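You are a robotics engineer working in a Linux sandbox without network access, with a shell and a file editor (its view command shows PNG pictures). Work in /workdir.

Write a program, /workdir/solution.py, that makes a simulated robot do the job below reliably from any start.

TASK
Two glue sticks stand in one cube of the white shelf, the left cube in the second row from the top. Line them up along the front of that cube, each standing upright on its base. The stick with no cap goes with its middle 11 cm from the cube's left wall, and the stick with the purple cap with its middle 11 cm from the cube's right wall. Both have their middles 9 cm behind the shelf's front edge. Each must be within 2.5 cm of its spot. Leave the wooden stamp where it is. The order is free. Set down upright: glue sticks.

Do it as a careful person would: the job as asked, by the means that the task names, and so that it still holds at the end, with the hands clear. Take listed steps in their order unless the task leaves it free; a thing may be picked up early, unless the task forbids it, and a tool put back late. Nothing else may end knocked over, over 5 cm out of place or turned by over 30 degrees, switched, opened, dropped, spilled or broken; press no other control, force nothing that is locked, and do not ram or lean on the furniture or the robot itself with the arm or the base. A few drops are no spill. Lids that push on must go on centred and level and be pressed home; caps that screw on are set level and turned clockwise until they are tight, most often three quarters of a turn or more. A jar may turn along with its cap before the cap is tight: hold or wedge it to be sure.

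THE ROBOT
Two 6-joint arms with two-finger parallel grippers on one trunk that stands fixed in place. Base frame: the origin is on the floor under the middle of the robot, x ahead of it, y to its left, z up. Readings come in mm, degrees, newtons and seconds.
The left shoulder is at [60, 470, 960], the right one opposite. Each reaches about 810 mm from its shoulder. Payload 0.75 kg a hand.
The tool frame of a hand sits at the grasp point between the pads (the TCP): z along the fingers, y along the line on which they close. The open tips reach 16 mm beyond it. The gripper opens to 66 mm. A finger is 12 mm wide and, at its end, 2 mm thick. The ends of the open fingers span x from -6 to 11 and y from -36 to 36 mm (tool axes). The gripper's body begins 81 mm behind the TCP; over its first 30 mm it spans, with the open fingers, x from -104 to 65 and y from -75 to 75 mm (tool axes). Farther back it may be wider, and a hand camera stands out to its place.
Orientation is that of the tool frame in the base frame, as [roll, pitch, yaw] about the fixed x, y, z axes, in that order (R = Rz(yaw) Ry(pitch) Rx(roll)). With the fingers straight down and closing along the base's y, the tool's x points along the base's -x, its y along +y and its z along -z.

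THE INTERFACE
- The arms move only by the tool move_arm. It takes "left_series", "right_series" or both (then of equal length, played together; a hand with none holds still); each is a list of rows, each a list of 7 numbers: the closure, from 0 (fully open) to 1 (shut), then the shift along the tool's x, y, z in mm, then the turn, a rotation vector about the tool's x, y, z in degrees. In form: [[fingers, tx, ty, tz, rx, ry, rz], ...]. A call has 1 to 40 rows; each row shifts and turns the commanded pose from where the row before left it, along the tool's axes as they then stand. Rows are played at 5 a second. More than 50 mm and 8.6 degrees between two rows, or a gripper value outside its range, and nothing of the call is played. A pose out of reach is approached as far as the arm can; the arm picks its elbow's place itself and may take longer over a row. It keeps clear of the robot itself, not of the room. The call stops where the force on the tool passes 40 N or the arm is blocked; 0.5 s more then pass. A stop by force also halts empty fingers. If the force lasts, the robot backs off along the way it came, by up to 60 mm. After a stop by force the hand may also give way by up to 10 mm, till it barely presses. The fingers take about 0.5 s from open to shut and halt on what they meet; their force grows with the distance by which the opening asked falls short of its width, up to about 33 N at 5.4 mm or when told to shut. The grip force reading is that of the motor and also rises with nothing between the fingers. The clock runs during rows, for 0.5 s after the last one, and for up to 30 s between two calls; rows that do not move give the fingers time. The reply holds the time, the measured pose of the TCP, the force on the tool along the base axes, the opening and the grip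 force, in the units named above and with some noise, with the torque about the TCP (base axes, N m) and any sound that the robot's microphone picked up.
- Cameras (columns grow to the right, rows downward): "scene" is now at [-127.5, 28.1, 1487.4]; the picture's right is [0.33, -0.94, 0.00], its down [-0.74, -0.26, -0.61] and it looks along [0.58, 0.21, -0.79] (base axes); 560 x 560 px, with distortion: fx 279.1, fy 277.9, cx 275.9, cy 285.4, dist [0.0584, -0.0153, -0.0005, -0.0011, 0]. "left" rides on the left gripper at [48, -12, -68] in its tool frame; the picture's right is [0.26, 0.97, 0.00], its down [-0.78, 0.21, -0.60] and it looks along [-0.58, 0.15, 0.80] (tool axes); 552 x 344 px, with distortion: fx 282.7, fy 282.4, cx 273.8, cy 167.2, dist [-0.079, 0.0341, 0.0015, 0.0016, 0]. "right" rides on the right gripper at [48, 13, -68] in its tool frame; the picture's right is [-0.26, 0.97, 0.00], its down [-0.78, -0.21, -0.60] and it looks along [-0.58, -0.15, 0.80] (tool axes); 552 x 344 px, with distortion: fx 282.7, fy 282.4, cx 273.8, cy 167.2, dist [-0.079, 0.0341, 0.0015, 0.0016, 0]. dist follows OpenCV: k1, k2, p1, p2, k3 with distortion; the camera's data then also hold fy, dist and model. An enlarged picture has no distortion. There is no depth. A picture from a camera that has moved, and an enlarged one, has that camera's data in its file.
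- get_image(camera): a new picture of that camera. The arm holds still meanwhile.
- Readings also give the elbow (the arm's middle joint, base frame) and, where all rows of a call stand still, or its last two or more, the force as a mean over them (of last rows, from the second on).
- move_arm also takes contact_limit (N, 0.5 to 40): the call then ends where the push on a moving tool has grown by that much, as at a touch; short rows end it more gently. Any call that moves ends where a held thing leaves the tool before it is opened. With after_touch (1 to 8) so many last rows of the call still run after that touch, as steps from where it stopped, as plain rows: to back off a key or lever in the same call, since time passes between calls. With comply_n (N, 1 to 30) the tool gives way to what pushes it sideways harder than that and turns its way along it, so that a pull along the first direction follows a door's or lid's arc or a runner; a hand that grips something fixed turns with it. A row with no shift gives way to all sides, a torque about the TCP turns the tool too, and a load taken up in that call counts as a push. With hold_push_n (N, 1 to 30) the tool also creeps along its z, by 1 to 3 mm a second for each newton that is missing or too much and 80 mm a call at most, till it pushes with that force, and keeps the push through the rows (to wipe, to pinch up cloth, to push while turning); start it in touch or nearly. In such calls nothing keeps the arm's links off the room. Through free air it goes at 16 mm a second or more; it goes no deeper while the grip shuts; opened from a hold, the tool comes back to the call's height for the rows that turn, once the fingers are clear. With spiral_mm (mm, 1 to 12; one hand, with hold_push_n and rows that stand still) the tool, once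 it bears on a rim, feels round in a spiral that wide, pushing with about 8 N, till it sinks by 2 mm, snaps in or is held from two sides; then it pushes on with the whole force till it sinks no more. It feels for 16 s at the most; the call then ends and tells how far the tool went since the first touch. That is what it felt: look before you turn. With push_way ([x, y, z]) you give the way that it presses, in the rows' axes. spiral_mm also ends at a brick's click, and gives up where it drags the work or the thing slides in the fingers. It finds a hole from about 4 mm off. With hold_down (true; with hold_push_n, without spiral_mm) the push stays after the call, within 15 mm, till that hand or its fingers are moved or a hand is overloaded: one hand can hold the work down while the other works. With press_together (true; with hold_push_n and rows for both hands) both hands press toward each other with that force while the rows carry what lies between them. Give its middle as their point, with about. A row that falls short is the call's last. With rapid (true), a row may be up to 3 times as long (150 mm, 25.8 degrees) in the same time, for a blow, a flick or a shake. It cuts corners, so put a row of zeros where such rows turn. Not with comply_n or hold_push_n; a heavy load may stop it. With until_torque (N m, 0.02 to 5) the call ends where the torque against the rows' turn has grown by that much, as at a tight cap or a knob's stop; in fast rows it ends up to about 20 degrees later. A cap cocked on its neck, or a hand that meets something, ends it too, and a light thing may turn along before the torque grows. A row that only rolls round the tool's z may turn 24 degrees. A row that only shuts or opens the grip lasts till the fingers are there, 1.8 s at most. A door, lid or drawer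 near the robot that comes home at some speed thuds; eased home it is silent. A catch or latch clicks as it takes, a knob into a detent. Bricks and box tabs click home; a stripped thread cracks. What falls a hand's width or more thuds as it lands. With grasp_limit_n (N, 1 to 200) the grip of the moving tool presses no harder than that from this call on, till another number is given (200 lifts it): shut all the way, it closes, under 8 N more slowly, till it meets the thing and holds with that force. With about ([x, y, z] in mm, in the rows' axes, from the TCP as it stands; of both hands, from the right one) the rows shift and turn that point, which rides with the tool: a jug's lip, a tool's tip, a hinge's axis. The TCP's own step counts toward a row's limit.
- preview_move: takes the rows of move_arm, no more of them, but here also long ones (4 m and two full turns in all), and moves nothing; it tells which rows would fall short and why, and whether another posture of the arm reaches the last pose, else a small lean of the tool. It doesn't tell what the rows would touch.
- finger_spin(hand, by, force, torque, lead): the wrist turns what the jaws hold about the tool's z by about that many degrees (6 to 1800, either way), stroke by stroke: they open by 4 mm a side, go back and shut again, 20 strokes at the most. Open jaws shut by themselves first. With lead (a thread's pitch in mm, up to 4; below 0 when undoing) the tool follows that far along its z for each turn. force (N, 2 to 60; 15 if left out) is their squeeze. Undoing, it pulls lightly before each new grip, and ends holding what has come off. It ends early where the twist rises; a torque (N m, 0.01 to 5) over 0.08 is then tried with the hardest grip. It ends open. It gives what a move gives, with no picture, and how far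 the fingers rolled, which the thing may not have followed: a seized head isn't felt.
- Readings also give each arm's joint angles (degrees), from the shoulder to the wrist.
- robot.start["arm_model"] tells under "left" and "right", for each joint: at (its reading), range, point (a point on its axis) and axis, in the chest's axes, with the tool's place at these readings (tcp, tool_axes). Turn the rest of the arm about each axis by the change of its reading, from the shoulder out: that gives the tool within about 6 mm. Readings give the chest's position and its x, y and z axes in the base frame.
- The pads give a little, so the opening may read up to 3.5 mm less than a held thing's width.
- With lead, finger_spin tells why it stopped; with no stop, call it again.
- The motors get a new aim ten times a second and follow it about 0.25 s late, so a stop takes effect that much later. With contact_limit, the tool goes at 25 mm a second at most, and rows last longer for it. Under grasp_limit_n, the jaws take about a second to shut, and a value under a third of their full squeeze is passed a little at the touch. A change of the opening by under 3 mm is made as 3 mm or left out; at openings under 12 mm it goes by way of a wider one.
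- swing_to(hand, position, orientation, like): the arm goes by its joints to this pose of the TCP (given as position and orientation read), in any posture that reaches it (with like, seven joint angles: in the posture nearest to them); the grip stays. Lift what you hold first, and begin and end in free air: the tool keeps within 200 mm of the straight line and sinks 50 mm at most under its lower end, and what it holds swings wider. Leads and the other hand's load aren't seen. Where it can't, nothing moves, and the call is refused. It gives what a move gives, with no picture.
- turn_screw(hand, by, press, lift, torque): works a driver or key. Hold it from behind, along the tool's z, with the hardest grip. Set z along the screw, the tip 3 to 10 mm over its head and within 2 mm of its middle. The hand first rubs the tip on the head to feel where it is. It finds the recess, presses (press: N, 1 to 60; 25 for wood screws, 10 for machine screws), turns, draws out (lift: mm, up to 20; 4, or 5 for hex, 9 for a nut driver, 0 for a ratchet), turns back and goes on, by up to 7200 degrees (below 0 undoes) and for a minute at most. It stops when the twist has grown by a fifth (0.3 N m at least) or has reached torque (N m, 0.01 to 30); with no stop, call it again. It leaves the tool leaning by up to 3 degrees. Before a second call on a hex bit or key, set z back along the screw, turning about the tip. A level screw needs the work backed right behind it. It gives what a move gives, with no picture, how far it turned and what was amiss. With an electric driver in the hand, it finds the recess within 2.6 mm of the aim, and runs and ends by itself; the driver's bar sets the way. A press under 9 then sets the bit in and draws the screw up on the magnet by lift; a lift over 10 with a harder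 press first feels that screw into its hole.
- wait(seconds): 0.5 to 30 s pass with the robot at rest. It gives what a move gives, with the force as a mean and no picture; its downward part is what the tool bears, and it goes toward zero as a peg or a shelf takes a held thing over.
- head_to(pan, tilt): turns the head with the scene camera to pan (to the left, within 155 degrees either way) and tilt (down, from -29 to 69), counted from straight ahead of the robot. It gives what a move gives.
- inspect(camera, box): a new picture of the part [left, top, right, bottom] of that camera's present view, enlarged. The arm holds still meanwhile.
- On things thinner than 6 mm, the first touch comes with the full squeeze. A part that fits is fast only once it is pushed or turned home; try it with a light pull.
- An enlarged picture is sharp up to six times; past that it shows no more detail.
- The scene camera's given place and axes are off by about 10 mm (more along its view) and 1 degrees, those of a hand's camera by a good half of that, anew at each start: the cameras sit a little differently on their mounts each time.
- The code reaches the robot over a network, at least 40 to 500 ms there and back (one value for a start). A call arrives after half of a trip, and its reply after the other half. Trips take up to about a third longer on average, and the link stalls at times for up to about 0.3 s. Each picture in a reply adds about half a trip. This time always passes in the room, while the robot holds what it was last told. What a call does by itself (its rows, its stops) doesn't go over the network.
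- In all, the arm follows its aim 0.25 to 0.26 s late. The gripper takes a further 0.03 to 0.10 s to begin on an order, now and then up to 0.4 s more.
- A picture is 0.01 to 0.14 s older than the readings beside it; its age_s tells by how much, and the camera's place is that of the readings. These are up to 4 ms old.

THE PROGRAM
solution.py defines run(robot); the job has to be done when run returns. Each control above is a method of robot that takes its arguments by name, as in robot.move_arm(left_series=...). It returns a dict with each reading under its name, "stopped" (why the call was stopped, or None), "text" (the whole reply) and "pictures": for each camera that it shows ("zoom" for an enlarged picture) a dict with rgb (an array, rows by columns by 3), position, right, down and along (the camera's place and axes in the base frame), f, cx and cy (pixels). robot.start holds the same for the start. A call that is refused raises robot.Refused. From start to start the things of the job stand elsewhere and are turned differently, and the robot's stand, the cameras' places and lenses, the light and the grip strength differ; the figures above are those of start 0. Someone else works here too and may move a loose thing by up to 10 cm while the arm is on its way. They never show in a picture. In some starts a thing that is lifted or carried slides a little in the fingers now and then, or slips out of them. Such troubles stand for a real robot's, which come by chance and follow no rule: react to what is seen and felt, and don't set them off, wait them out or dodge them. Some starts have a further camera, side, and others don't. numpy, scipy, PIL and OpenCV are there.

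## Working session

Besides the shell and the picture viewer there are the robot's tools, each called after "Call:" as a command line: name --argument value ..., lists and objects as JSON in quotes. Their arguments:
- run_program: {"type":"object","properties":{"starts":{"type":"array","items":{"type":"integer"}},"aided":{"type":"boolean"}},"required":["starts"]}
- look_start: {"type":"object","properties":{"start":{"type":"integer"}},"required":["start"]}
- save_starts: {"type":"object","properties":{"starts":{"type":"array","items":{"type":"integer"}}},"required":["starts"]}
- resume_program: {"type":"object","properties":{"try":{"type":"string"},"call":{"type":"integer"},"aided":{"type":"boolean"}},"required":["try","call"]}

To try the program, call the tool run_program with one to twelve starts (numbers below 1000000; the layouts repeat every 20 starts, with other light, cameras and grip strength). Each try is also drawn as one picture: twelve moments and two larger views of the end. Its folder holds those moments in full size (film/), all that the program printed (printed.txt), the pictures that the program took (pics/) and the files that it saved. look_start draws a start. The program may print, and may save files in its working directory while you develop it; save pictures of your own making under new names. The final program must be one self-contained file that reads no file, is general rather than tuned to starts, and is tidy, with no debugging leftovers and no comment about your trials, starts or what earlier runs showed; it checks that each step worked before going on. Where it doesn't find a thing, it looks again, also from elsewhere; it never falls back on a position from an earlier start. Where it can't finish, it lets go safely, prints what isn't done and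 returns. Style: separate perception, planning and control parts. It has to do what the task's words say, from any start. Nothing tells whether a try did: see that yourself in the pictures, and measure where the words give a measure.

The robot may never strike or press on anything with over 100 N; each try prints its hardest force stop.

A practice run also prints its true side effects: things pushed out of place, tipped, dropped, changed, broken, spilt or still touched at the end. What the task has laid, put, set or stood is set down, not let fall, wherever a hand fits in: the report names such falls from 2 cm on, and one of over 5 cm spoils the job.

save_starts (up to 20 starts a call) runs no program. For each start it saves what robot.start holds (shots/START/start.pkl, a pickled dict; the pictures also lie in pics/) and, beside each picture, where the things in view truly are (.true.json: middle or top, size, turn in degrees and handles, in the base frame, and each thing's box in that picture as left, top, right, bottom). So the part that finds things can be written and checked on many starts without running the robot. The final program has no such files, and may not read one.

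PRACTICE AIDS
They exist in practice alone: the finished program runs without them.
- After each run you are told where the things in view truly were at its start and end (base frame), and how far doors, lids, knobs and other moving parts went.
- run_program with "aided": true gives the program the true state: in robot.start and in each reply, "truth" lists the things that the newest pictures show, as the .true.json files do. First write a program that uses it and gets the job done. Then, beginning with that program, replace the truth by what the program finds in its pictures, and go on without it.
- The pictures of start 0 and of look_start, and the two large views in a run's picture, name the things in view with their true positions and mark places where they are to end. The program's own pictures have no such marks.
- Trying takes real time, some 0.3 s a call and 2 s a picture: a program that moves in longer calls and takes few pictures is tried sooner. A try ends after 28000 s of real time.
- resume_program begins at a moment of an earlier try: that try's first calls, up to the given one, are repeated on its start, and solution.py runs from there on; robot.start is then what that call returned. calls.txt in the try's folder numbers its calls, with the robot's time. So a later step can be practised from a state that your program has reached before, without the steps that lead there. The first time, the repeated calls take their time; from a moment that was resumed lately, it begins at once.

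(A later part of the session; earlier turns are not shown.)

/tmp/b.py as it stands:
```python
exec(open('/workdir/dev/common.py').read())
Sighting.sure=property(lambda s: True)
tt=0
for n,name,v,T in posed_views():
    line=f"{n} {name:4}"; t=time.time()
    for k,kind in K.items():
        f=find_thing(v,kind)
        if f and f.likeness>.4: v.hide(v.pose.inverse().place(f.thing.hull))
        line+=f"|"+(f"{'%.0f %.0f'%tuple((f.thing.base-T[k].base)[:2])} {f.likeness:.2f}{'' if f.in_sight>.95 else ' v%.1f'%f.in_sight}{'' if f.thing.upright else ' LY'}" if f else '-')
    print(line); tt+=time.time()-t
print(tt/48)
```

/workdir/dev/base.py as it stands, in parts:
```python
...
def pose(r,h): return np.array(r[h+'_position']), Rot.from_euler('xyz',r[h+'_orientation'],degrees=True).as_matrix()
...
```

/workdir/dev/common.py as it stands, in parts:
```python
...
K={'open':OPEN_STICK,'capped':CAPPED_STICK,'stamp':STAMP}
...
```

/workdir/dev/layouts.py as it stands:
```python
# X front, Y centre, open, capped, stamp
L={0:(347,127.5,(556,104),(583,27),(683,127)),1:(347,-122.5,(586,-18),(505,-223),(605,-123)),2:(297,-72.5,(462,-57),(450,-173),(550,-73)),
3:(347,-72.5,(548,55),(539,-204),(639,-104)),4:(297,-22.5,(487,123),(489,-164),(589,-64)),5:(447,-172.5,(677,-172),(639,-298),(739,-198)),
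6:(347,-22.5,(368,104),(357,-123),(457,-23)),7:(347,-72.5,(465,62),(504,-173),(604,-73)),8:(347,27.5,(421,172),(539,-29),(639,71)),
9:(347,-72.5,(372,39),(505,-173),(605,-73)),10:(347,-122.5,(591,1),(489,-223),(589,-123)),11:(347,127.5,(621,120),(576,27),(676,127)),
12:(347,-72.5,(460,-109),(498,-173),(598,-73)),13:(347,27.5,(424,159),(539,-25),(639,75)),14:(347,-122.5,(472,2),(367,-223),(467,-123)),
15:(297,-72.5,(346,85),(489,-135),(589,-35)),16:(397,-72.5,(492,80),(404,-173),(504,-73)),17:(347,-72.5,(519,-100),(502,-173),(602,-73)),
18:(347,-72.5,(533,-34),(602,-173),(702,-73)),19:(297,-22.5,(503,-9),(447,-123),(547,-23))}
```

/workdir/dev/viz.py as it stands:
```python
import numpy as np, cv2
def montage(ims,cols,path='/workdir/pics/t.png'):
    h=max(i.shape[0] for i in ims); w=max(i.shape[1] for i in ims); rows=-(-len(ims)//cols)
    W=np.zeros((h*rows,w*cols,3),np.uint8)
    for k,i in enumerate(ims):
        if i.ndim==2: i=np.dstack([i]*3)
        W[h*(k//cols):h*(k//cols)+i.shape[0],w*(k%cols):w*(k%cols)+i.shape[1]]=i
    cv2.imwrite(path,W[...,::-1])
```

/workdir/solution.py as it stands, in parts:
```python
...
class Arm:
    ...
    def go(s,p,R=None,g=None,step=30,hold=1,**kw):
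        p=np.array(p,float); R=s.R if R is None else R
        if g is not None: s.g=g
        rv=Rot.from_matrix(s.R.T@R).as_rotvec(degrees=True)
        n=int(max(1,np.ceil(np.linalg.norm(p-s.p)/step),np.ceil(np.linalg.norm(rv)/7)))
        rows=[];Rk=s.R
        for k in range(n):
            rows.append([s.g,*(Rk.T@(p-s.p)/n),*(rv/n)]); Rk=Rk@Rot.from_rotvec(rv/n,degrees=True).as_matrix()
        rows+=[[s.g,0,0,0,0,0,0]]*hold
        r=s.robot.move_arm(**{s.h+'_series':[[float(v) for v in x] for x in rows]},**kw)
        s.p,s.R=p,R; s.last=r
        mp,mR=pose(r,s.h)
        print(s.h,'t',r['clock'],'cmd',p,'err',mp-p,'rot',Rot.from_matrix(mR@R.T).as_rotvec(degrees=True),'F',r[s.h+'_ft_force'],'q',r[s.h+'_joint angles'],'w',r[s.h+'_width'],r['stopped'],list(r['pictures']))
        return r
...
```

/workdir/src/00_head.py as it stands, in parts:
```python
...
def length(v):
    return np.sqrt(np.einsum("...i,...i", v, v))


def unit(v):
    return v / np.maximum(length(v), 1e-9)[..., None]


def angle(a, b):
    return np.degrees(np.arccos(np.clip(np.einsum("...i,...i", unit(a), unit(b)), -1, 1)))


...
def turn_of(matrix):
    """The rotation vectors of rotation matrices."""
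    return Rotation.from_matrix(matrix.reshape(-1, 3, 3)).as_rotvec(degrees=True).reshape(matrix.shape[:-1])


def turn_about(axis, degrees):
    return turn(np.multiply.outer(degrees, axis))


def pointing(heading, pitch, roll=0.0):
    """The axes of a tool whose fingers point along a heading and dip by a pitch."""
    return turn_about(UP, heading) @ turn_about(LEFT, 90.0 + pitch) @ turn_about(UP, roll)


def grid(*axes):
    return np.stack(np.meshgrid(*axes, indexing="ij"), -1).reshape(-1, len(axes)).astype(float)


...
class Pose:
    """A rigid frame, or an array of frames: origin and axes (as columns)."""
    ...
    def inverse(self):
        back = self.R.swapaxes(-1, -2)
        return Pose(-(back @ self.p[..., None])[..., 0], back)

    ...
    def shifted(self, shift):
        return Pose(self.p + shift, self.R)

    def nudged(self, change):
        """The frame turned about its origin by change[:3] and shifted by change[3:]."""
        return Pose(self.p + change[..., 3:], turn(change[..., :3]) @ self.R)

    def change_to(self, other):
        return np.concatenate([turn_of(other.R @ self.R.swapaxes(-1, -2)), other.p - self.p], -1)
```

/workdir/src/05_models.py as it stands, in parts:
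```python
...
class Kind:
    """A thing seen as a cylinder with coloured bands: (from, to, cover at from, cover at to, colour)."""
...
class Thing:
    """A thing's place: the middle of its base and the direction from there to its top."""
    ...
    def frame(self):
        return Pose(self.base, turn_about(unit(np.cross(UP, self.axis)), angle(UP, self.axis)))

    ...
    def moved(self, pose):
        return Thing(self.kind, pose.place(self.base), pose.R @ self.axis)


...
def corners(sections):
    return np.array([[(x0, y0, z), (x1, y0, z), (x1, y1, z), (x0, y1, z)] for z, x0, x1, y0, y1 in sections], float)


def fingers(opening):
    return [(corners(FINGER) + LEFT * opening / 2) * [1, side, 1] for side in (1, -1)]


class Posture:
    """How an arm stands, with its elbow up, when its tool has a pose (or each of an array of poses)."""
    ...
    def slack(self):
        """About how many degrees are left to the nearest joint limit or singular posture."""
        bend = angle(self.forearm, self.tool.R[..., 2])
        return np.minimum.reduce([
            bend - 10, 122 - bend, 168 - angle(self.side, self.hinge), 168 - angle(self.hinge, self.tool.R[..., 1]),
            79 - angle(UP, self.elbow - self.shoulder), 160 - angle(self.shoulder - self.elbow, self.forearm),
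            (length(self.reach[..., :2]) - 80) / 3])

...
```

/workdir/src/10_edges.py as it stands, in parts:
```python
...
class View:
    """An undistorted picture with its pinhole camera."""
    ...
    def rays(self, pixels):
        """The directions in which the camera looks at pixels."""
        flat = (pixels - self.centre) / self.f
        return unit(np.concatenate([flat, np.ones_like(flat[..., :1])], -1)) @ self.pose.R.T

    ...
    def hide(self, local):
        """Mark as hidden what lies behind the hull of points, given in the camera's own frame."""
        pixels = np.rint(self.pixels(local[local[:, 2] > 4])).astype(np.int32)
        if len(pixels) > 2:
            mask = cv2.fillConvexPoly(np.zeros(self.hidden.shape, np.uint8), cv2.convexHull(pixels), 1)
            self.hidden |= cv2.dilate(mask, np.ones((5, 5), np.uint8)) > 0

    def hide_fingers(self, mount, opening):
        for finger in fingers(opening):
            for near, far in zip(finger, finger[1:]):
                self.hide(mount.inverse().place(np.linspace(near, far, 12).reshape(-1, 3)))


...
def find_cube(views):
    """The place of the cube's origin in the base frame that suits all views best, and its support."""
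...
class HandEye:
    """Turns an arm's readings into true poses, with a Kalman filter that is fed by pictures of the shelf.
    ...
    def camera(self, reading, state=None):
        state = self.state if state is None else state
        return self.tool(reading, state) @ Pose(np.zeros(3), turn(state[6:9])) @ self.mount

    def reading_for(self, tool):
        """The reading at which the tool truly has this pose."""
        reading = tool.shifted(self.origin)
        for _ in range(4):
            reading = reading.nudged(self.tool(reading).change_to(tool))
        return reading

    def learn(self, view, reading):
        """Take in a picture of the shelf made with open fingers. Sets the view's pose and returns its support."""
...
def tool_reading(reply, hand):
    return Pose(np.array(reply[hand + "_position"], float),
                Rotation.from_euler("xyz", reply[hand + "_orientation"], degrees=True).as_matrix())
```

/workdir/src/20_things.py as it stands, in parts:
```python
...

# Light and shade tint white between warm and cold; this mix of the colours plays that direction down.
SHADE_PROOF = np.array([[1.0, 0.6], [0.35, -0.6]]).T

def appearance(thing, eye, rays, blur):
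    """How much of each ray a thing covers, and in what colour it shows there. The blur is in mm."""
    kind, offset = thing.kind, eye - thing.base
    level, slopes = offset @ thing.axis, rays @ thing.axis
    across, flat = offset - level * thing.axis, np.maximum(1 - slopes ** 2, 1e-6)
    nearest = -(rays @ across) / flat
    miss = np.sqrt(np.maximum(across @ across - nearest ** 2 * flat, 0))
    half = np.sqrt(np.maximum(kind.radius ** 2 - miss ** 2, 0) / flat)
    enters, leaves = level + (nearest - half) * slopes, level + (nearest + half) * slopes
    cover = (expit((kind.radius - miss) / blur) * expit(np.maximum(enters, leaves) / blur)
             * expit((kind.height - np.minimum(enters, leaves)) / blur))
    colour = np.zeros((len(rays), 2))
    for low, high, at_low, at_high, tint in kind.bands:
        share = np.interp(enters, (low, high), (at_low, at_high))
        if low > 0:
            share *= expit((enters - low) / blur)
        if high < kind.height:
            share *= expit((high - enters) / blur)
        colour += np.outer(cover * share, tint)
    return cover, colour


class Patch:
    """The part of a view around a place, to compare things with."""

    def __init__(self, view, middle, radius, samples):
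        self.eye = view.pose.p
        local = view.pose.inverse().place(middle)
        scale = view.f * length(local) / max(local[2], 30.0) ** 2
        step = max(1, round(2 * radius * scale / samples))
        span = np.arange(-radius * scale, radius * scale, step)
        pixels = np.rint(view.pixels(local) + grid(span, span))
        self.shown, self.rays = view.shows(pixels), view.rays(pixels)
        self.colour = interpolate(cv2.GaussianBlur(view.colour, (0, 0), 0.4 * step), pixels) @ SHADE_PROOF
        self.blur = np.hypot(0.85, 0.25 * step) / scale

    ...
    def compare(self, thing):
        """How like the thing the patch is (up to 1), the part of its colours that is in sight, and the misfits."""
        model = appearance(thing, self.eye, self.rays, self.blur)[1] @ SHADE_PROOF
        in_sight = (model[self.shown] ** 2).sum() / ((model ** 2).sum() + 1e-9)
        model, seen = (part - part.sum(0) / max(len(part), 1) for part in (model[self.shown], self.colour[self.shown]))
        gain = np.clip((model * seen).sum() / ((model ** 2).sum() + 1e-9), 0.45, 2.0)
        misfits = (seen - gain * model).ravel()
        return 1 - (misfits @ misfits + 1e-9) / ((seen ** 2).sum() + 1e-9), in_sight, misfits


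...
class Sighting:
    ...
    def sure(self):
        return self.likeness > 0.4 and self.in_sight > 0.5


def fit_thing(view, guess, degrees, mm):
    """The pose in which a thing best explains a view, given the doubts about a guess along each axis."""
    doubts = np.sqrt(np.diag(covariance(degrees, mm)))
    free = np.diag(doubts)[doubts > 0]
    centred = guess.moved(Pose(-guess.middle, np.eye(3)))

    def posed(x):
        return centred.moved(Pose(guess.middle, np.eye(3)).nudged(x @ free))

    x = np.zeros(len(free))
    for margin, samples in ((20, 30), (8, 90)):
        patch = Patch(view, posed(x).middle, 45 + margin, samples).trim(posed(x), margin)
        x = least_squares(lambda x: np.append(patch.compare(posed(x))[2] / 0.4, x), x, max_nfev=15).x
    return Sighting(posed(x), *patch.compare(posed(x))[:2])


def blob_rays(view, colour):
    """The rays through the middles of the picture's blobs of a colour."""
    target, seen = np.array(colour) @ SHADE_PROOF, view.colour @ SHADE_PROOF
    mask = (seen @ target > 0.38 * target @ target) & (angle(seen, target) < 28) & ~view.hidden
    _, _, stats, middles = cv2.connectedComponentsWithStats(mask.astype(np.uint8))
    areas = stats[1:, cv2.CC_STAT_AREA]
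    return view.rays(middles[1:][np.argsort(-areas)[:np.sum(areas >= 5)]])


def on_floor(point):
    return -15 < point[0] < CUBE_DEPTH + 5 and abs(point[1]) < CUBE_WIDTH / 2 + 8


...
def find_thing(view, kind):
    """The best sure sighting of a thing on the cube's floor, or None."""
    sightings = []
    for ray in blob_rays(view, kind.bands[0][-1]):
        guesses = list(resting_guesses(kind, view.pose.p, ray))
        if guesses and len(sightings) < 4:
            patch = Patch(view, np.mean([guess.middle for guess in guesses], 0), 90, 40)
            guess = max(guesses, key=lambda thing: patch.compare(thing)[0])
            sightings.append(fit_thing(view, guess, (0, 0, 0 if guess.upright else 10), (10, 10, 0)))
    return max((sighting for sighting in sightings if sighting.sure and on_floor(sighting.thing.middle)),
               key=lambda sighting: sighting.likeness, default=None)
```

```bash
cd /workdir && python3 - <<'E'
s=open('src/20_things.py').read()
a=s.index('# Light and shade'); b=s.index('def appearance')
s=s[:a]+'''def colour_mix(kind):
    """Light and shade tint white between warm and cold: this mix plays that down, as far as a kind allows."""
    return np.array([[1.0, 0.35], [0.6, -0.6]]) * [1.0, 1.5 if kind is STAMP else 0.3]


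'''+s[b:]
s=s.replace('''def __init__(self, view, middle, radius, samples):
        self.eye = view.pose.p''','''def __init__(self, view, kind, middle, radius, samples):
        self.eye, self.mix = view.pose.p, colour_mix(kind)''')
s=s.replace("pixels) @ SHADE_PROOF","pixels) @ self.mix").replace("[1] @ SHADE_PROOF","[1] @ self.mix")
s=s.replace("Patch(view, posed","Patch(view, guess.kind, posed").replace("Patch(view, np.mean","Patch(view, kind, np.mean")
a=s.index('def blob_rays'); b=s.index('def on_floor')
s=s[:a]+'''def blob_rays(view, kind):
    """The rays through the middles of the picture's blobs of a kind's own colour, the largest first."""
    colour, mix = np.array(kind.bands[0][-1]), colour_mix(kind)
    strength = view.colour @ (mix @ (colour @ mix)) / length(colour @ mix) ** 2
    mask = cv2.GaussianBlur(strength, (0, 0), 0.7) > (0.7 if kind is STAMP else 0.35)
    _, labels, stats, middles = cv2.connectedComponentsWithStats((mask & ~view.hidden).astype(np.uint8))
    for blob in 1 + np.argsort(-stats[1:, cv2.CC_STAT_AREA])[:30]:
        if stats[blob, cv2.CC_STAT_AREA] >= 5 and angle(view.colour[labels == blob].mean(0), colour) < 23:
            yield view.rays(middles[blob])


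'''+s[b:]
s=s.replace("blob_rays(view, kind.bands[0][-1])","blob_rays(view, kind)")
s=s.replace("self.likeness > 0.4 and","self.likeness > 0.55 and")
open('src/20_things.py','w').write(s)
E
python3 /tmp/b.py
```

```text
20 far |3 0 0.73|-|7 -1 0.88 v0.6
20 mid1|3 -0 0.78|3 -1 0.89|6 -1 0.86
20 mid2|2 1 0.80|-|-
20 near|3 0 0.83|-286 125 -0.05 v0.7 LY|4 -2 0.88 v0.6
21 far |3 1 0.82|2 0 0.94|-0 -0 0.91
21 mid1|3 2 0.87|2 0 0.94|0 1 0.92
21 mid2|2 -0 0.84|2 -1 0.93|-1 -1 0.91
21 near|3 -0 0.89|1 -2 0.93|0 -2 0.90
27 far |2 0 0.90|2 -0 0.94|-1 -0 0.91
27 mid1|2 1 0.91|2 0 0.95|-0 1 0.91
27 mid2|1 -0 0.90|1 -1 0.94|-1 -1 0.90
27 near|2 1 0.99 v0.3|1 -1 0.94|0 -2 0.88
22 far |3 1 0.79|2 0 0.91|2 3 0.92 v0.4
22 mid1|3 1 0.84|3 0 0.91|2 2 0.89
22 mid2|2 0 0.84|2 -0 0.90|10 -2 0.72 v0.1
22 near|2 1 0.85|3 -1 0.92|2 3 0.93 v0.5
24 far |2 1 0.85|1 1 0.93|-1 0 0.88
24 mid1|3 1 0.87 v0.7|3 0 0.94|1 1 0.88
24 mid2|3 -0 0.91 v0.8|0 -0 0.93|-2 -0 0.90
24 near|-|1 -1 0.93|-0 -1 0.86
25 far |2 -0 0.80|2 -0 0.93|1 1 0.86 v0.7
25 mid1|2 1 0.87|2 -0 0.93|1 0 0.82
25 mid2|3 -2 0.82|2 -2 0.92|2 -2 0.89 v0.5
25 near|2 1 0.86|2 -1 0.93|1 1 0.84 v0.7
26 far |43 15 -0.28 v0.8 LY|1 -0 0.94|0 -1 0.89
26 mid1|1 1 0.90 v0.8|1 -0 0.94|1 0 0.89
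26 mid2|33 12 -0.14 v0.8 LY|1 -1 0.94|0 -1 0.84
26 near|56 36 0.43 v0.8|0 -1 0.94 v0.9|1 -1 0.83
30 far |2 1 0.82 v0.9|1 -0 0.94|-0 0 0.91
30 mid1|4 1 0.80|2 -0 0.93|0 1 0.91
30 mid2|6 -1 0.74 v0.3|3 -3 0.93|3 -2 0.91
30 near|-|2 -2 0.94|1 -2 0.89
32 far |1 0 0.85|1 -0 0.93|-1 -0 0.91
32 mid1|1 1 0.80|2 0 0.93|-1 0 0.92 v0.7
32 mid2|2 -1 0.84|2 -2 0.92|1 -3 0.90
32 near|1 -1 0.86|1 -2 0.93|-0 -2 0.89
35 far |2 1 0.85|2 -0 0.95|-1 0 0.88
35 mid1|-|2 0 0.94|-1 1 0.90
35 mid2|1 -0 0.84|1 -1 0.94|-1 -1 0.90
35 near|1 -1 0.84|1 -1 0.95|-1 -2 0.85
36 far |1 0 0.89|1 -0 0.94|0 -0 0.89
36 mid1|-|1 -0 0.94|1 1 0.88
36 mid2|1 -1 0.87|1 -2 0.95|-0 -2 0.85
36 near|0 1 0.90 v0.8|0 -1 0.94 v0.6|-0 -1 0.83
39 far |2 0 0.81|2 0 0.93|-1 1 0.92 v0.4
39 mid1|3 1 0.82|2 -0 0.94|-0 2 0.91 v0.7
39 mid2|1 -0 0.82|1 -1 0.93|-2 0 0.93 v0.2
39 near|2 -1 0.88|2 -1 0.94|-2 0 0.92 v0.4
0.2693292548259099
```

```bash
cd /workdir && sed -i 's/self.likeness > 0.55 and/self.likeness > 0.58 and/' src/20_things.py && cat > src/30_plan.py <<'E'
# ======================================================================================================================
# Planning
# ======================================================================================================================

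FROM_FRONT, FROM_WALL, TOLERANCE = 90.0, 110.0, 25.0
SPOTS = {OPEN_STICK: np.array([FROM_FRONT, CUBE_WIDTH / 2 - FROM_WALL, 0.0]),
         CAPPED_STICK: np.array([FROM_FRONT, FROM_WALL - CUBE_WIDTH / 2, 0.0])}
GRIP_LEVEL, LIFT = 37.0, 20.0
FIRM_GRIPS = [(13, 50), (13, 36), (9, 36), (9, 29), (6, 36), (6, 29)]
PITCHES = [25, 31, 37, 45, 53, 61, 70]
PITCHES_WHILE_LYING = [-45, -30, -15, 0, 15, 30, 45]


def shoulder_of(hand):
    return SHOULDER * [1, SIDES[hand], 1]


def other(hand):
    return "left" if hand == "right" else "right"


def rest_pose(hand, heading=30, pitch=55):
    """A hand's pose, in the base frame, over the robot's own table and looking towards the middle ahead."""
    return Pose(np.array([140.0, 270.0 * SIDES[hand], 990.0]), pointing(-heading * SIDES[hand], pitch))


def lookouts(hand):
    """Poses from which a hand's camera sees the cube's floor."""
    side = SIDES[hand]
    return [Pose(np.array([x, y * side, z], float), pointing(heading * side, pitch)) for x, y, z, heading, pitch in (
        (-150, 70, 217, -20, 62), (-130, -50, 217, 8, 62), (-110, 40, 200, -42, 58), (-110, 0, 200, 22, 58),
        (-40, 0, 160, -10, 52), (-100, 0, 230, -10, 80), (-20, 50, 150, -35, 50), (-20, -30, 150, 15, 50))]


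def wireframe(solid, spacing):
    edges = [*zip(solid.reshape(-1, 3), np.roll(solid, 1, 1).reshape(-1, 3)),
             *zip(solid[:-1].reshape(-1, 3), solid[1:].reshape(-1, 3))]
    return np.unique(np.concatenate([np.linspace(a, b, int(length(b - a) // spacing) + 2) for a, b in edges]), axis=0)


GRIPPER_BODY = np.concatenate([wireframe(corners(part), 20) for part in (RAIL, BRACKET, HAND_CAMERA)])
LINK_RADIUS = 38.0
IDLE_HAND = Kind("idle hand", 105.0, 220.0, ())


def corner_distance(a, b):
    """The signed distance to the quarter of a plane in which both coordinates are negative."""
    return np.sqrt(np.maximum(a, 0) ** 2 + np.maximum(b, 0) ** 2) + np.minimum(np.maximum(a, b), 0)


class Space:
    """The room that one arm has between the shelf, the robot's table, the other hand and some things."""

    def __init__(self, origin, hand, things):
        self.origin, self.hand, self.things = origin, hand, list(things)
        idle = rest_pose(other(hand)).shifted(-origin)
        self.idle_hand = Thing(IDLE_HAND, -20 * UP, -UP).moved(idle)

    def including(self, thing):
        return Space(self.origin, self.hand, self.things + [thing])

    def distances(self, points):
        """The signed distances of points to each obstacle."""
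        x, y, z = np.moveaxis(points, -1, 0)
        yield corner_distance(-x, np.minimum(CUBE_WIDTH / 2 - np.abs(y), CUBE_DEPTH - x))
        yield corner_distance(-x, np.minimum(z, CUBE_HEIGHT - z))
        yield corner_distance(x + (self.origin[0] - TABLE_EDGE), z + (self.origin[2] - TABLE_TOP))
        for thing in self.things + [self.idle_hand]:
            offsets = points - thing.middle
            along = offsets @ thing.axis
            across = np.sqrt(np.maximum(length(offsets) ** 2 - along ** 2, 0))
            yield corner_distance(across - thing.kind.radius, np.abs(along) - thing.kind.height / 2)

    def risk(self, tools, opening, held=None, looseness=1.0):
        """A measure for each tool pose that is near 0 in the open and passes 1 at a touch or a joint limit."""
        local = np.concatenate([GRIPPER_BODY, *(wireframe(finger, 14) for finger in fingers(opening)),
                                *([held.hull] if held else [])])
        posture = Posture(shoulder_of(self.hand) - self.origin, tools)
        joints = [tools.p - 135 * tools.R[..., 2], posture.wrist, posture.elbow, posture.shoulder]
        links = np.concatenate([np.linspace(a, b, count, axis=-2)
                                for a, b, count in zip(joints, joints[1:], (3, 12, 10))], -2)
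        risk = np.exp(np.minimum(-posture.slack() / 3, 20))
        for points, radius, doubt in ((tools.place(local), 0, 1.5 + 0.025 * length(local)), (links, LINK_RADIUS, 5)):
            for distance in self.distances(points):
                risk += np.exp(np.minimum(((radius - distance) / (looseness * doubt)).max(-1), 20))
        return risk


def route(space, start, end, opening, held=None):
    """Poses along a short, smooth way that keeps well clear of all obstacles, or None."""
    def way(bends, count):
        part = np.linspace(0, 1, count)
        return np.outer(part, start.change_to(end)) + np.sin(np.pi * np.outer(part, [1, 2, 3])) @ bends

    def cost(bends):
        changes = way(bends, 22)
        risks = space.risk(start.nudged(changes), opening, held, looseness=2.5)
        stretch = length(np.diff(changes, axis=-2) * [2, 2, 2, 1, 1, 3 if held else 1]).sum(-1)
        return stretch / 3000 + np.log1p(risks ** 2).mean(-1) * 4

    random = np.random.default_rng(0)
    best = mean = np.zeros((3, 6))
    spread = np.outer([1.0, 0.5, 0.25], [2, 2, 15, 40, 40, 10] if held else [6, 10, 15, 40, 40, 40])
    for _ in range(14):
        if space.risk(start.nudged(way(best, 40)), opening, held, looseness=2.5).max() < 0.15:
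            break
        tries = np.concatenate([[best, mean], mean + spread * random.normal(size=(30, 3, 6))])
        elite = tries[np.argsort(cost(tries))[:7]]
        best, mean, spread = elite[0], elite.mean(0), 0.6 * spread + 0.4 * elite.std(0)
    poses = start.nudged(way(best, 100))
    risks = space.risk(poses, opening, held)
    return poses if risks.max() < max(0.8, 1.2 * risks[0], 1.2 * risks[-1]) else None


def in_hand(kind, pitch, bite):
    """A stick in the tool's frame, when the fingers dip by pitch towards its base and reach bite past its axis."""
    R = pointing(0, pitch)
    reach = (corners(FINGER)[0] @ R[0]).max()
    return Thing(kind, np.zeros(3), UP).moved(Pose(np.array([bite - reach, 0, GRIP_LEVEL]), R).inverse())


def poses_around(stick, held):
    """The tool poses, all round a stick's place, at which the held stick is just there."""
    return stick.frame @ Pose(np.zeros((36, 3)), turn_about(UP, np.arange(0, 360, 10))) @ held.frame.inverse()


def standoff(tools, stick, part=1.0):
    """The poses from which the open fingers go straight round a stick, and to which they leave it."""
    ahead = unit(np.cross(stick.axis, np.cross(tools.R[..., 2], stick.axis)))
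    return tools.shifted(part * (15 * stick.axis - 45 * ahead))


def docking(space, stick, held, opening):
    """The tool poses round a stick's place, and the risk of going in and out at each."""
    tools = poses_around(stick, held)
    reached = Posture(shoulder_of(space.hand) - space.origin, tools).slack() > 0
    risks = np.full(len(reached), np.inf)
    risks[reached] = np.max([space.including(stick).risk(standoff(tools[reached], stick, part), opening)
                             for part in (0, 0.3, 0.6, 1)], 0)
    return tools, risks


def turning_cost(first, second):
    return 0.03 * (length(turn_of(first @ second.swapaxes(-1, -2))) / 90) ** 2


@dataclass
class Transfer:
    """How a hand takes a stick to a new place."""
    cost: float
    space: Space
    stick: Thing
    target: Thing
    held: Thing
    opening: float
    pick: Pose


def plan_transfer(space, stick, target):
    """The least risky grip that serves both to take a stick and to leave it at the target."""
    options = []
    for pitch, (bite, opening) in product(PITCHES if target.upright else PITCHES_WHILE_LYING, FIRM_GRIPS):
        held = in_hand(stick.kind, pitch, bite)
        picks, pick_risks = docking(space, stick, held, opening)
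        if pick_risks.min() < 1:
            places, place_risks = docking(space, target, held, opening)
            costs = (pick_risks + turning_cost(picks.R, lookouts(space.hand)[0].R) + np.exp(-bite / 2.6)
                     + (place_risks + turning_cost(picks.R[:, None], places.R)).min(1) + (pitch - 45) ** 2 / 2e4)
            options.append(Transfer(costs.min(), space, stick, target, held, opening, picks[costs.argmin()]))
    return cheapest(options)


def cheapest(transfers):
    return min((transfer for transfer in transfers if transfer and transfer.cost < 1.2),
               key=lambda transfer: transfer.cost, default=None)


def plan_place(transfer, tool, held):
    """The tool pose at which to set down a stick, as it now sits in the hand."""
    places, risks = docking(transfer.space, transfer.target, held, transfer.opening)
    best = (risks + turning_cost(tool.R, places.R)).argmin()
    return places[best] if risks[best] < 1 else None


def free_spot(wanted, leeway, others, room):
    """The place within some leeway of a wanted one that best leaves room to other things."""
    span = np.linspace(-leeway, leeway, 13)
    shifts = np.array([shift for shift in grid(span, span, 0) if length(shift) <= leeway])
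    crowding = sum(np.maximum(room + thing.kind.radius - length((wanted + shifts - thing.middle)[:, :2]), 0)
                   for thing in others)
    return wanted + shifts[np.argmin(length(shifts) + 3 * crowding)]


def final_place(stick, others):
    """Where a stick is to stand: on its spot, or as near to it as the stamp allows."""
    stamps = [thing for thing in others if thing.kind is STAMP]
    return Thing(stick.kind, free_spot(SPOTS[stick.kind], 0.7 * TOLERANCE, stamps, 22), UP)


def is_placed(stick, things):
    return (stick.upright and length((stick.base - SPOTS[stick.kind])[:2]) < 0.85 * TOLERANCE
            and length((stick.base - final_place(stick, things).base)[:2]) < 0.5 * TOLERANCE)


def interim_places(stick, others):
    """Places in the open from which a stick can be taken afresh, the handiest first."""
    if stick.upright:
        spots = [free_spot(np.array([x, 0.0, 0.0]), 70, others, 65) for x in (170, 60)]
        return [Thing(stick.kind, spot, UP) for spot in spots if length(spot - stick.base) > 30]
    middle = free_spot(np.array([110, 0, stick.kind.radius]), 60, others, 75)
    axes = turn_about(UP, np.array([0, 40, -40, 80, -80, 120, -120, 180])) @ -AHEAD
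    return [Thing(stick.kind, middle - axis * stick.kind.height / 2, axis) for axis in axes]


def plan_next(origin, things, ready_hand):
    """The next transfer: that which leaves the easiest job, or else one to an interim place. None if there is none."""
    def plan(stick, target, others):
        ready = plan_transfer(Space(origin, ready_hand, others), stick, target)
        if ready and ready.cost < 0.1:
            return ready
        spare = plan_transfer(Space(origin, other(ready_hand), others), stick, target)
        return cheapest([ready, spare and replace(spare, cost=spare.cost + 0.08)])

    def without(stick, things):
        return [thing for thing in things if thing.kind is not stick.kind]

    waiting = [thing for thing in things if thing.kind in SPOTS and not is_placed(thing, things)]
    options = []
    for first, *rest in permutations(waiting):
        transfer = plan(first, final_place(first, things), without(first, things))
        if transfer:
            then = without(first, things) + [transfer.target]
            later = [plan(stick, final_place(stick, then), without(stick, then)) for stick in rest]
            options.append((transfer.cost + sum(step.cost if step else 2.0 for step in later), transfer))
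    if options:
        return min(options, key=lambda option: option[0])[1]
    interim = (plan(stick, target, without(stick, things))
               for stick in waiting for target in interim_places(stick, without(stick, things)))
    return next(filter(None, interim), None)


E
cat > src/40_control.py <<'E'
# ======================================================================================================================
# Control
# ======================================================================================================================

GRIP_FORCE = 15.0
BRISK, GENTLE = 24.0, 10.0


class Setback(Exception):
    """A step did not work, but the job can go on from a fresh look."""


class Stuck(Exception):
    """The job cannot be finished."""


class Arm:
    """One arm with its gripper and camera. Each move starts from the readings, which makes up for sag and friction."""

    def __init__(self, robot, hand):
        self.robot, self.hand, self.reply = robot, hand, robot.start
        self.opening = FULL_OPENING
        self.eye = None

    @property
    def reading(self):
        return tool_reading(self.reply, self.hand)

    @property
    def tool(self):
        return self.eye.tool(self.reading)

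    @property
    def holding(self):
        return self.opening == 0 and 11 < self.reply[self.hand + "_width"] < 23

    def play(self, steps):
        rows = [[1 - self.opening / FULL_OPENING, *map(float, step)] for step in steps]
        self.reply = self.robot.move_arm(**{self.hand + "_series": rows}, grasp_limit_n=GRIP_FORCE)
        if self.reply["stopped"]:
            raise Setback(f"the {self.hand} arm was stopped: {self.reply['stopped']}")

    def open_to(self, opening):
        self.opening = opening
        self.play(np.zeros((3, 6)))

    def pass_through(self, readings, pace):
        """Move through poses given as readings, by at most pace mm in a row."""
        poses = [self.reading]
        for reading in readings:
            start, change = poses[-1], poses[-1].change_to(reading)
            count = int(extent(change) // pace) + 1
            poses += [start.nudged(change * part / count) for part in range(1, count + 1)]
        steps = [a.inverse() @ b for a, b in zip(poses, poses[1:])]
        for first in range(0, len(steps), 40):
            self.play([[*step.p, *turn_of(step.R)] for step in steps[first:first + 40]])

    def move(self, tool, pace=GENTLE):
        self.pass_through([self.eye.reading_for(tool)], pace)

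    def follow(self, poses, pace):
        """Move along a route, a few rows at a time."""
        progress = np.cumsum(extent(poses[:-1].change_to(poses[1:])))
        count = int(progress[-1] // (0.75 * pace)) + 1
        marks = 1 + np.searchsorted(progress, np.linspace(0, progress[-1], count + 1)[1:])
        for stretch in np.array_split(marks, count // 7 + 1):
            self.pass_through([self.eye.reading_for(poses[mark]) for mark in stretch], pace)

    def settle(self, tool, within):
        """Bring the tool to a pose, pushing on where friction holds it back."""
        for attempt in range(8):
            change = self.tool.change_to(tool)
            if length(change[3:]) < within and length(change[:3]) < 2:
                return
            self.move(tool.shifted(np.clip(change[3:], -2, 2) * min(attempt / 3, 1)))
        if length(self.tool.p - tool.p) > within + 5:
            raise Setback(f"the {self.hand} hand does not get to where it should")

    def take_picture(self):
        self.reply = self.robot.get_image(camera=self.hand)
        return View(self.reply["pictures"][self.hand])

    def look_at_shelf(self):
        """A view whose pose is fitted to the shelf, or None if it does not show the shelf."""
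        view = self.take_picture()
        return view if self.eye.learn(view, self.reading) > LEAST_SUPPORT else None

    def look_closely(self):
        """A view whose pose agrees with that of the tool."""
        view = self.take_picture()
        view.pose = self.eye.camera(self.reading)
        if not self.holding:
            view.hide_fingers(self.eye.mount, self.reply[self.hand + "_width"])
        return view


def extent(change):
    """The size of a change of pose in mm, with a degree counted as 4 mm."""
    return np.maximum(length(change[..., 3:]), 4 * length(change[..., :3]))


class Job:
    """Looks, plans one transfer, carries it out and looks again, until both sticks are seen on their spots."""

    def __init__(self, robot):
        self.robot = robot
        self.arms = {hand: Arm(robot, hand) for hand in SIDES}
        self.arm = self.origin = None
        self.things = {}

    def do(self):
        self.draw_back()
        self.locate_cube()
        for _ in range(14):
            try:
                self.survey()
                if not self.unfinished():
                    return
                transfer = plan_next(self.origin, list(self.things.values()), self.arm.hand)
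                if transfer is None:
                    raise Stuck("there is no safe way to take a stick")
                if transfer.space.hand == self.arm.hand:
                    self.carry_out(transfer)
                else:
                    self.rest()
                    self.arm = self.arms[transfer.space.hand]
            except Setback as setback:
                print(f"Looking again: {setback}.")
        raise Stuck("there were too many setbacks")

    def unfinished(self):
        return [kind.name for kind in SPOTS
                if kind not in self.things or not is_placed(self.things[kind], self.things.values())]

    def draw_back(self):
        """Bring both hands straight back from whatever is ahead, and then to rest."""
        for arm in self.arms.values():
            x, _, z = arm.reading.p
            back = arm.reading.shifted(AHEAD * min(170 - x, 0))
            arm.pass_through([back, back.shifted(UP * max(960 - z, 0))], BRISK)
        for arm in sorted(self.arms.values(), key=lambda arm: -arm.reading.p[1] * SIDES[arm.hand]):
            arm.pass_through([Pose(rest_pose(arm.hand).p, arm.reading.R), rest_pose(arm.hand)], BRISK)

    def locate_cube(self):
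        """Find the cube with all cameras, turning the hands if need be, and calibrate the hands on it."""
        fixed = [View(picture) for name, picture in self.robot.start["pictures"].items() if name not in SIDES]
        for gaze in ((30, 55), (5, 60), (55, 60), (30, 75)):
            views = {}
            for hand, arm in self.arms.items():
                arm.pass_through([rest_pose(hand, *gaze)], BRISK)
                views[hand] = arm.take_picture()
            self.origin, support = find_cube(fixed + list(views.values()))
            if support > 4 * LEAST_SUPPORT:
                for hand, arm in self.arms.items():
                    arm.eye = HandEye(shoulder_of(hand), self.origin, arm.reading.inverse() @ views[hand].pose)
                    arm.pass_through([rest_pose(hand)], BRISK)
                self.arm = self.arms["left" if self.origin[1] > 60 else "right"]
                return
        raise Stuck("the shelf is not in sight")

    def space(self):
        return Space(self.origin, self.arm.hand, self.things.values())

    def travel(self, tool):
        """Take the empty hand to a pose."""
        poses = route(self.space(), self.arm.tool, tool, self.arm.opening)
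        if poses is None:
            raise Setback("the hand has no clear way")
        self.arm.follow(poses, BRISK)

    def rest(self):
        self.travel(lookouts(self.arm.hand)[0])
        self.travel(self.arm.eye.tool(rest_pose(self.arm.hand)))

    def survey(self):
        """Find the sticks and the stamp afresh, from as many lookouts as that takes."""
        missing = [CAPPED_STICK, OPEN_STICK, STAMP]
        for lookout in lookouts(self.arm.hand):
            if self.space().risk(lookout, FULL_OPENING) > 0.3:
                continue
            self.travel(lookout)
            self.arm.open_to(FULL_OPENING)
            view = self.arm.look_at_shelf()
            if view:
                found = find_things(view)
                self.things.update(found)
                missing = [kind for kind in missing if kind not in found]
            if not missing and len(self.arm.eye.views) > 1:
                return
        for kind in set(missing) & set(SPOTS):
            self.things.pop(kind, None)
            raise Stuck(f"the {kind.name} is not in sight")

    def carry_out(self, transfer):
        self.arm.open_to(transfer.opening)
        self.travel(standoff(transfer.pick, transfer.stick))
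        pick = self.aim(transfer)
        stick = transfer.stick
        try:
            self.take(transfer, pick)
            place = self.carry(transfer)
            stick = transfer.target
            self.set_down(place)
            self.things[stick.kind] = stick
        finally:
            self.let_go(stick, transfer.opening)

    def aim(self, transfer):
        """Look at the stick from close by, and return the grip's pose shifted to where it is seen."""
        self.arm.settle(standoff(transfer.pick, transfer.stick), 4)
        view = self.arm.look_closely()
        sighting = find_thing(view, transfer.stick.kind)
        guess = sighting.thing if sighting else transfer.stick
        sighting = fit_thing(view, guess, (0, 0, 0 if guess.upright else 5), (8, 8, 4))
        shift = sighting.thing.middle - transfer.stick.middle
        if not sighting.sure or length(shift) > 12 or angle(sighting.thing.axis, transfer.stick.axis) > 12:
            raise Setback(f"the {guess.kind.name} is not where it was")
        return transfer.pick.shifted(shift)

    def take(self, transfer, pick):
        for part, within in ((0.8, 3), (0.5, 3), (0.25, 3), (0, 1.8)):
            self.arm.settle(standoff(pick, transfer.stick, part), within)
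        self.arm.open_to(0)
        if not self.arm.holding:
            raise Setback("the fingers closed on nothing")
        self.arm.settle(self.arm.tool.shifted(LIFT * UP), 5)

    def look_in_hand(self, held):
        """How the stick now sits in the fingers."""
        view = self.arm.look_closely()
        if not self.arm.holding:
            raise Setback("the stick slipped out of the fingers")
        view.pose = self.arm.tool.inverse() @ view.pose
        sighting = fit_thing(view, held, (0, 15, 0), (8, 1.5, 8))
        if angle(sighting.thing.axis, held.axis) < 4:
            sighting = fit_thing(view, held, 0, (8, 1.5, 8))
        return sighting.thing if sighting.likeness > 0.5 else held

    def carry(self, transfer):
        """Bring the stick over its target, and return the tool's pose for setting it down."""
        held = self.look_in_hand(transfer.held)
        for _ in range(4):
            place = plan_place(transfer, self.arm.tool, held)
            poses = place and route(transfer.space, self.arm.tool, place.shifted(LIFT * UP), 16, held)
            if poses is None:
                raise Setback("the stick has no clear way")
            self.arm.follow(poses, GENTLE)
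            before, held = held, self.look_in_hand(held)
            if angle(held.axis, before.axis) < 4:
                break
        return place.shifted(transfer.target.middle - held.moved(place).middle)

    def set_down(self, place):
        """Lower the stick until the floor stops it."""
        self.arm.settle(place.shifted(9 * UP), 4)
        stalls = 0
        for _ in range(16):
            above = self.arm.tool.p[2] - place.p[2]
            if stalls >= 2 and above < 5 or above < -8:
                return
            self.arm.move(place.shifted((above - 2.5) * UP))
            stalls = stalls + 1 if self.arm.tool.p[2] - place.p[2] > above - 0.8 else 0
        raise Setback("the stick does not get down to the floor")

    def let_go(self, stick, opening):
        self.arm.open_to(opening)
        self.arm.settle(standoff(self.arm.tool, stick), 8)


def run(robot):
    job = Job(robot)
    try:
        job.do()
    except (Stuck, Setback, robot.Refused) as trouble:
        print(f"Not done, as {trouble}. Not seen on its spot: {', '.join(job.unfinished())}.")
    else:
        print("Both glue sticks stand on their spots.")
    try:
        if job.arm:
            job.rest()
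    except (Setback, robot.Refused) as trouble:
        print(f"The hand did not get back to rest, as {trouble}.")
E
cat >> src/20_things.py <<'E'
def find_things(view):
    """All things that a view surely shows, by their kinds."""
    found = {}
    for kind in (CAPPED_STICK, OPEN_STICK, STAMP):
        sighting = find_thing(view, kind)
        if sighting:
            found[kind] = sighting.thing
            view.hide(view.pose.inverse().place(sighting.thing.hull))
    return found


E
cat > dev/recorder.py <<'E'


# ---- development recorder (not part of the final program) ----
import pickle as _pickle, time as _time, traceback as _tb
np.set_printoptions(precision=1, suppress=True, linewidth=200)
_LOG = []
def _log(*a): _LOG.append(' '.join(str(x) for x in a))
def _ang(R):
    z = R[:, 2]; return 'h%.0f p%.0f' % (np.degrees(np.arctan2(z[1], z[0])), np.degrees(np.arcsin(-z[2])))
def _fmt(x):
    if isinstance(x, Thing): return f"{ {OPEN_STICK:'open',CAPPED_STICK:'capped',STAMP:'stamp'}[x.kind]}{x.base}" + ('' if x.axis[2] > .99999 else f"ax{np.round(x.axis*100)}")
    if isinstance(x, Sighting): return f"{_fmt(x.thing)} L{x.likeness:.2f} v{x.in_sight:.1f}"
    if isinstance(x, Pose): return f"{x.p}{_ang(x.R)}" if x.p.ndim == 1 else f"path mid {_fmt(x[50])}"
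    if isinstance(x, Transfer): return f"{x.space.hand} {_fmt(x.stick)}->{_fmt(x.target)} cost {x.cost:.2f} open {x.opening} pick {_fmt(x.pick)} held {_fmt(x.held)}"
    if isinstance(x, dict): return ' '.join(map(_fmt, x.values()))
    if isinstance(x, float): return '%.1f' % x
    if isinstance(x, tuple): return ' '.join(map(_fmt, x))
    return str(x)
def _trace(owner, name, extra=None):
    f = owner[name] if isinstance(owner, dict) else getattr(owner, name)
    def g(*a, **k):
        t = _time.process_time()
        try: r = f(*a, **k)
        except Exception as e:
            _log(f'#{len(_Rec.calls)}', name, 'RAISED', repr(e)); raise
        _log(f'#{len(_Rec.calls)}', name, '' if r is None else _fmt(r), extra(*a) if extra else '', '(%.1fs)' % (_time.process_time() - t))
        return r
    if isinstance(owner, dict): owner[name] = g
    else: setattr(owner, name, g)
for _n in ('find_cube', 'find_things', 'plan_next', 'plan_place'): _trace(globals(), _n)
_trace(globals(), 'route')
_trace(HandEye, 'learn', lambda s, *a: f"{s.state} m{s.mount.p - s.nominal_mount.p}")
_trace(Arm, 'settle', lambda s, t, w: f"err {t.change_to(s.tool)}")
for _n in ('aim', 'look_in_hand', 'set_down', 'take', 'let_go'):
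    if hasattr(Job, _n): _trace(Job, _n, lambda s, *a: f"tool {_fmt(s.arm.tool)} w{s.arm.reply[s.arm.hand + '_width']}")
class _Rec:
    calls = []
    def __init__(s, robot): s.robot = robot; s.start = robot.start; s.Refused = robot.Refused
    def __getattr__(s, name):
        def g(**k):
            r = getattr(s.robot, name)(**k); s.calls.append((name, k, r)); return r
        return g
_run = run
def run(robot):
    try: _run(_Rec(robot))
    except Exception: print(_tb.format_exc()[-700:])
    print('calls', len(_Rec.calls), 'cpu %.0f' % _time.process_time())
    open('log.txt', 'w').write('\n'.join(_LOG) + '\n')
    _pickle.dump(dict(start=robot.start, calls=_Rec.calls), open('rec.pkl', 'wb'))
E
cat > build.sh <<'E'
#!/bin/sh
# ./build.sh [dev [extra files]]
cd /workdir; cat src/*.py > solution.py
if [ "$1" = dev ]; then shift; cat dev/recorder.py "$@" >> solution.py; fi
python3 -c "import ast;ast.parse(open('solution.py').read())" && wc -l solution.py
E
chmod +x build.sh; ./build.sh dev; df -h . | tail -1
cat > /tmp/c.py <<'E'
exec(open('/workdir/dev/common.py').read()); exec(open('/workdir/dev/recorder.py').read())
for n,(X,Y,*ps) in L.items():
    origin=np.array([X,Y,743.]); things=[Thing(k,np.array([p[0]-X,p[1]-Y,0.]),UP) for k,p in zip(K.values(),ps)]
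    hand='left' if Y>60 else 'right'; t=time.time()
    lk=''.join('%d'%(Space(origin,hand,things).risk(l,66)<.3) for l in lookouts(hand))
    for k in range(2):
        tr=plan_next(origin,things,hand)
        if not tr: print(n,'none'); break
        hand=tr.space.hand
        r1=route(tr.space.including(tr.stick),lookouts(hand)[1],standoff(tr.pick,tr.stick),tr.opening)
        pl=plan_place(tr,tr.pick,tr.held); r2=route(tr.space,tr.pick.shifted(20*UP),pl.shifted(20*UP),16,tr.held)
        print(n,lk if k==0 else '',hand[0],_fmt(tr.stick),'%.2f'%tr.cost,tr.opening,_ang(tr.pick.R),'->',_ang(pl.R),r1 and '%.2f'%tr.space.including(tr.stick).risk(r1,tr.opening).max(),r2 and '%.2f'%tr.space.risk(r2,16,tr.held).max(),'%.1fs'%(time.time()-t))
        things=tr.space.things+[tr.target]
E
python3 /tmp/c.py
```

```text
1170 solution.py
/dev/vda        252G  2.0G   80G   3% /
0 11111001 l open[209.  -23.5   0. ] 0.02 50 h0 p37 -> h10 p37 0.00 0.01 4.8s
0  l capped[ 236.  -100.5    0. ] 0.10 50 h-20 p37 -> h-10 p37 0.02 0.06 7.2s
1 11111001 r capped[ 158.  -100.5    0. ] 0.03 50 h-30 p37 -> h-30 p37 0.00 0.00 4.6s
1  r open[239.  104.5   0. ] 0.19 50 h20 p37 -> h10 p37 0.02 0.13 7.0s
2 11111001 r open[165.   15.5   0. ] 0.02 50 h10 p37 -> h20 p37 0.00 0.00 4.0s
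2  r capped[ 153.  -100.5    0. ] 0.04 50 h-30 p37 -> h-20 p37 0.01 0.01 6.0s
3 11111001 r capped[ 192.  -131.5    0. ] 0.15 50 h-40 p31 -> h-20 p31 0.01 0.06 4.6s
3  r open[201.  127.5   0. ] 0.43 36 h40 p45 -> h20 p45 0.22 0.16 7.0s
4 11111001 r open[190.  145.5   0. ] 0.81 36 h40 p31 -> h30 p31 0.07 0.37 4.9s
4  r capped[ 192.  -141.5    0. ] 0.96 36 h-40 p25 -> h-30 p25 0.05 0.36 7.1s
5 11111001 r open[230.    0.5   0. ] 0.07 50 h10 p45 -> h0 p45 0.06 0.02 4.2s
5  r capped[ 192.  -125.5    0. ] 0.08 50 h-40 p37 -> h-20 p37 0.01 0.03 5.8s
6 11111001 r open[ 21.  126.5   0. ] 0.06 50 h40 p37 -> h20 p37 0.01 0.02 3.9s
6  r capped[  10.  -100.5    0. ] 0.02 50 h-10 p45 -> h0 p45 0.01 0.00 5.5s
7 11111001 r capped[ 157.  -100.5    0. ] 0.03 50 h-30 p37 -> h-20 p37 0.00 0.00 4.6s
7  r open[118.  134.5   0. ] 0.19 36 h40 p31 -> h20 p31 0.02 0.15 6.4s
8 11111001 l capped[192.  -56.5   0. ] 0.24 50 h-20 p37 -> h-20 p37 0.01 0.06 5.6s
8  l open[ 74.  144.5   0. ] 0.17 36 h60 p37 -> h20 p37 0.04 0.03 7.7s
9 11111001 r capped[ 158.  -100.5    0. ] 0.03 50 h-30 p37 -> h-20 p37 0.00 0.00 4.1s
9  r open[ 25.  111.5   0. ] 0.02 50 h30 p37 -> h20 p37 0.00 0.00 5.1s
10 11111001 r capped[ 142.  -100.5    0. ] 0.03 50 h-30 p37 -> h-30 p37 0.00 0.00 4.7s
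10  r open[244.  123.5   0. ] 0.51 36 h30 p31 -> h0 p31 0.09 0.43 7.1s
11 11111001 l capped[ 229.  -100.5    0. ] 0.09 50 h-20 p37 -> h-10 p37 0.02 0.06 5.2s
11  l open[274.   -7.5   0. ] 0.10 50 h0 p37 -> h10 p37 0.05 0.19 7.7s
12 11111001 r open[113.  -36.5   0. ] 0.01 50 h0 p45 -> h10 p45 0.00 0.00 3.8s
12  r capped[ 151.  -100.5    0. ] 0.03 50 h-30 p45 -> h-20 p45 0.01 0.01 5.4s
13 11111001 l capped[192.  -52.5   0. ] 0.21 50 h-20 p37 -> h-20 p37 0.01 0.05 5.8s
13  l open[ 77.  131.5   0. ] 0.06 50 h50 p37 -> h10 p37 0.01 0.01 7.4s
14 11111001 r open[125.  124.5   0. ] 0.16 50 h60 p31 -> h20 p31 0.05 None 5.2s
14  r capped[  20.  -100.5    0. ] 0.02 50 h-10 p45 -> h-10 p45 0.00 0.00 6.3s
15 11111001 r capped[192.  -62.5   0. ] 0.06 50 h-30 p37 -> h-20 p37 0.00 0.07 3.8s
15  r open[ 49.  157.5   0. ] 0.63 36 h80 p37 -> h20 p37 0.07 None 5.9s
16 11111001 r open[ 95.  152.5   0. ] 0.41 36 h70 p37 -> h20 p37 0.04 None 4.5s
16  r capped[   7.  -100.5    0. ] 0.02 50 h-10 p45 -> h0 p45 0.00 0.00 5.5s
17 11111001 r open[172.  -27.5   0. ] 0.03 50 h-10 p45 -> h10 p45 0.00 0.01 4.1s
17  r capped[ 155.  -100.5    0. ] 0.03 50 h-30 p45 -> h-20 p45 0.00 0.02 5.7s
18 11111001 r open[186.   38.5   0. ] 0.02 50 h10 p45 -> h10 p45 0.00 0.01 3.8s
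18  r capped[ 255.  -100.5    0. ] 0.88 36 h-30 p31 -> h0 p31 0.05 0.56 5.8s
19 11111001 r open[206.   13.5   0. ] 0.11 50 h0 p37 -> h20 p37 0.01 0.05 4.3s
19  r capped[ 150.  -100.5    0. ] 0.04 50 h-30 p37 -> h-10 p37 0.01 0.01 6.1s
```

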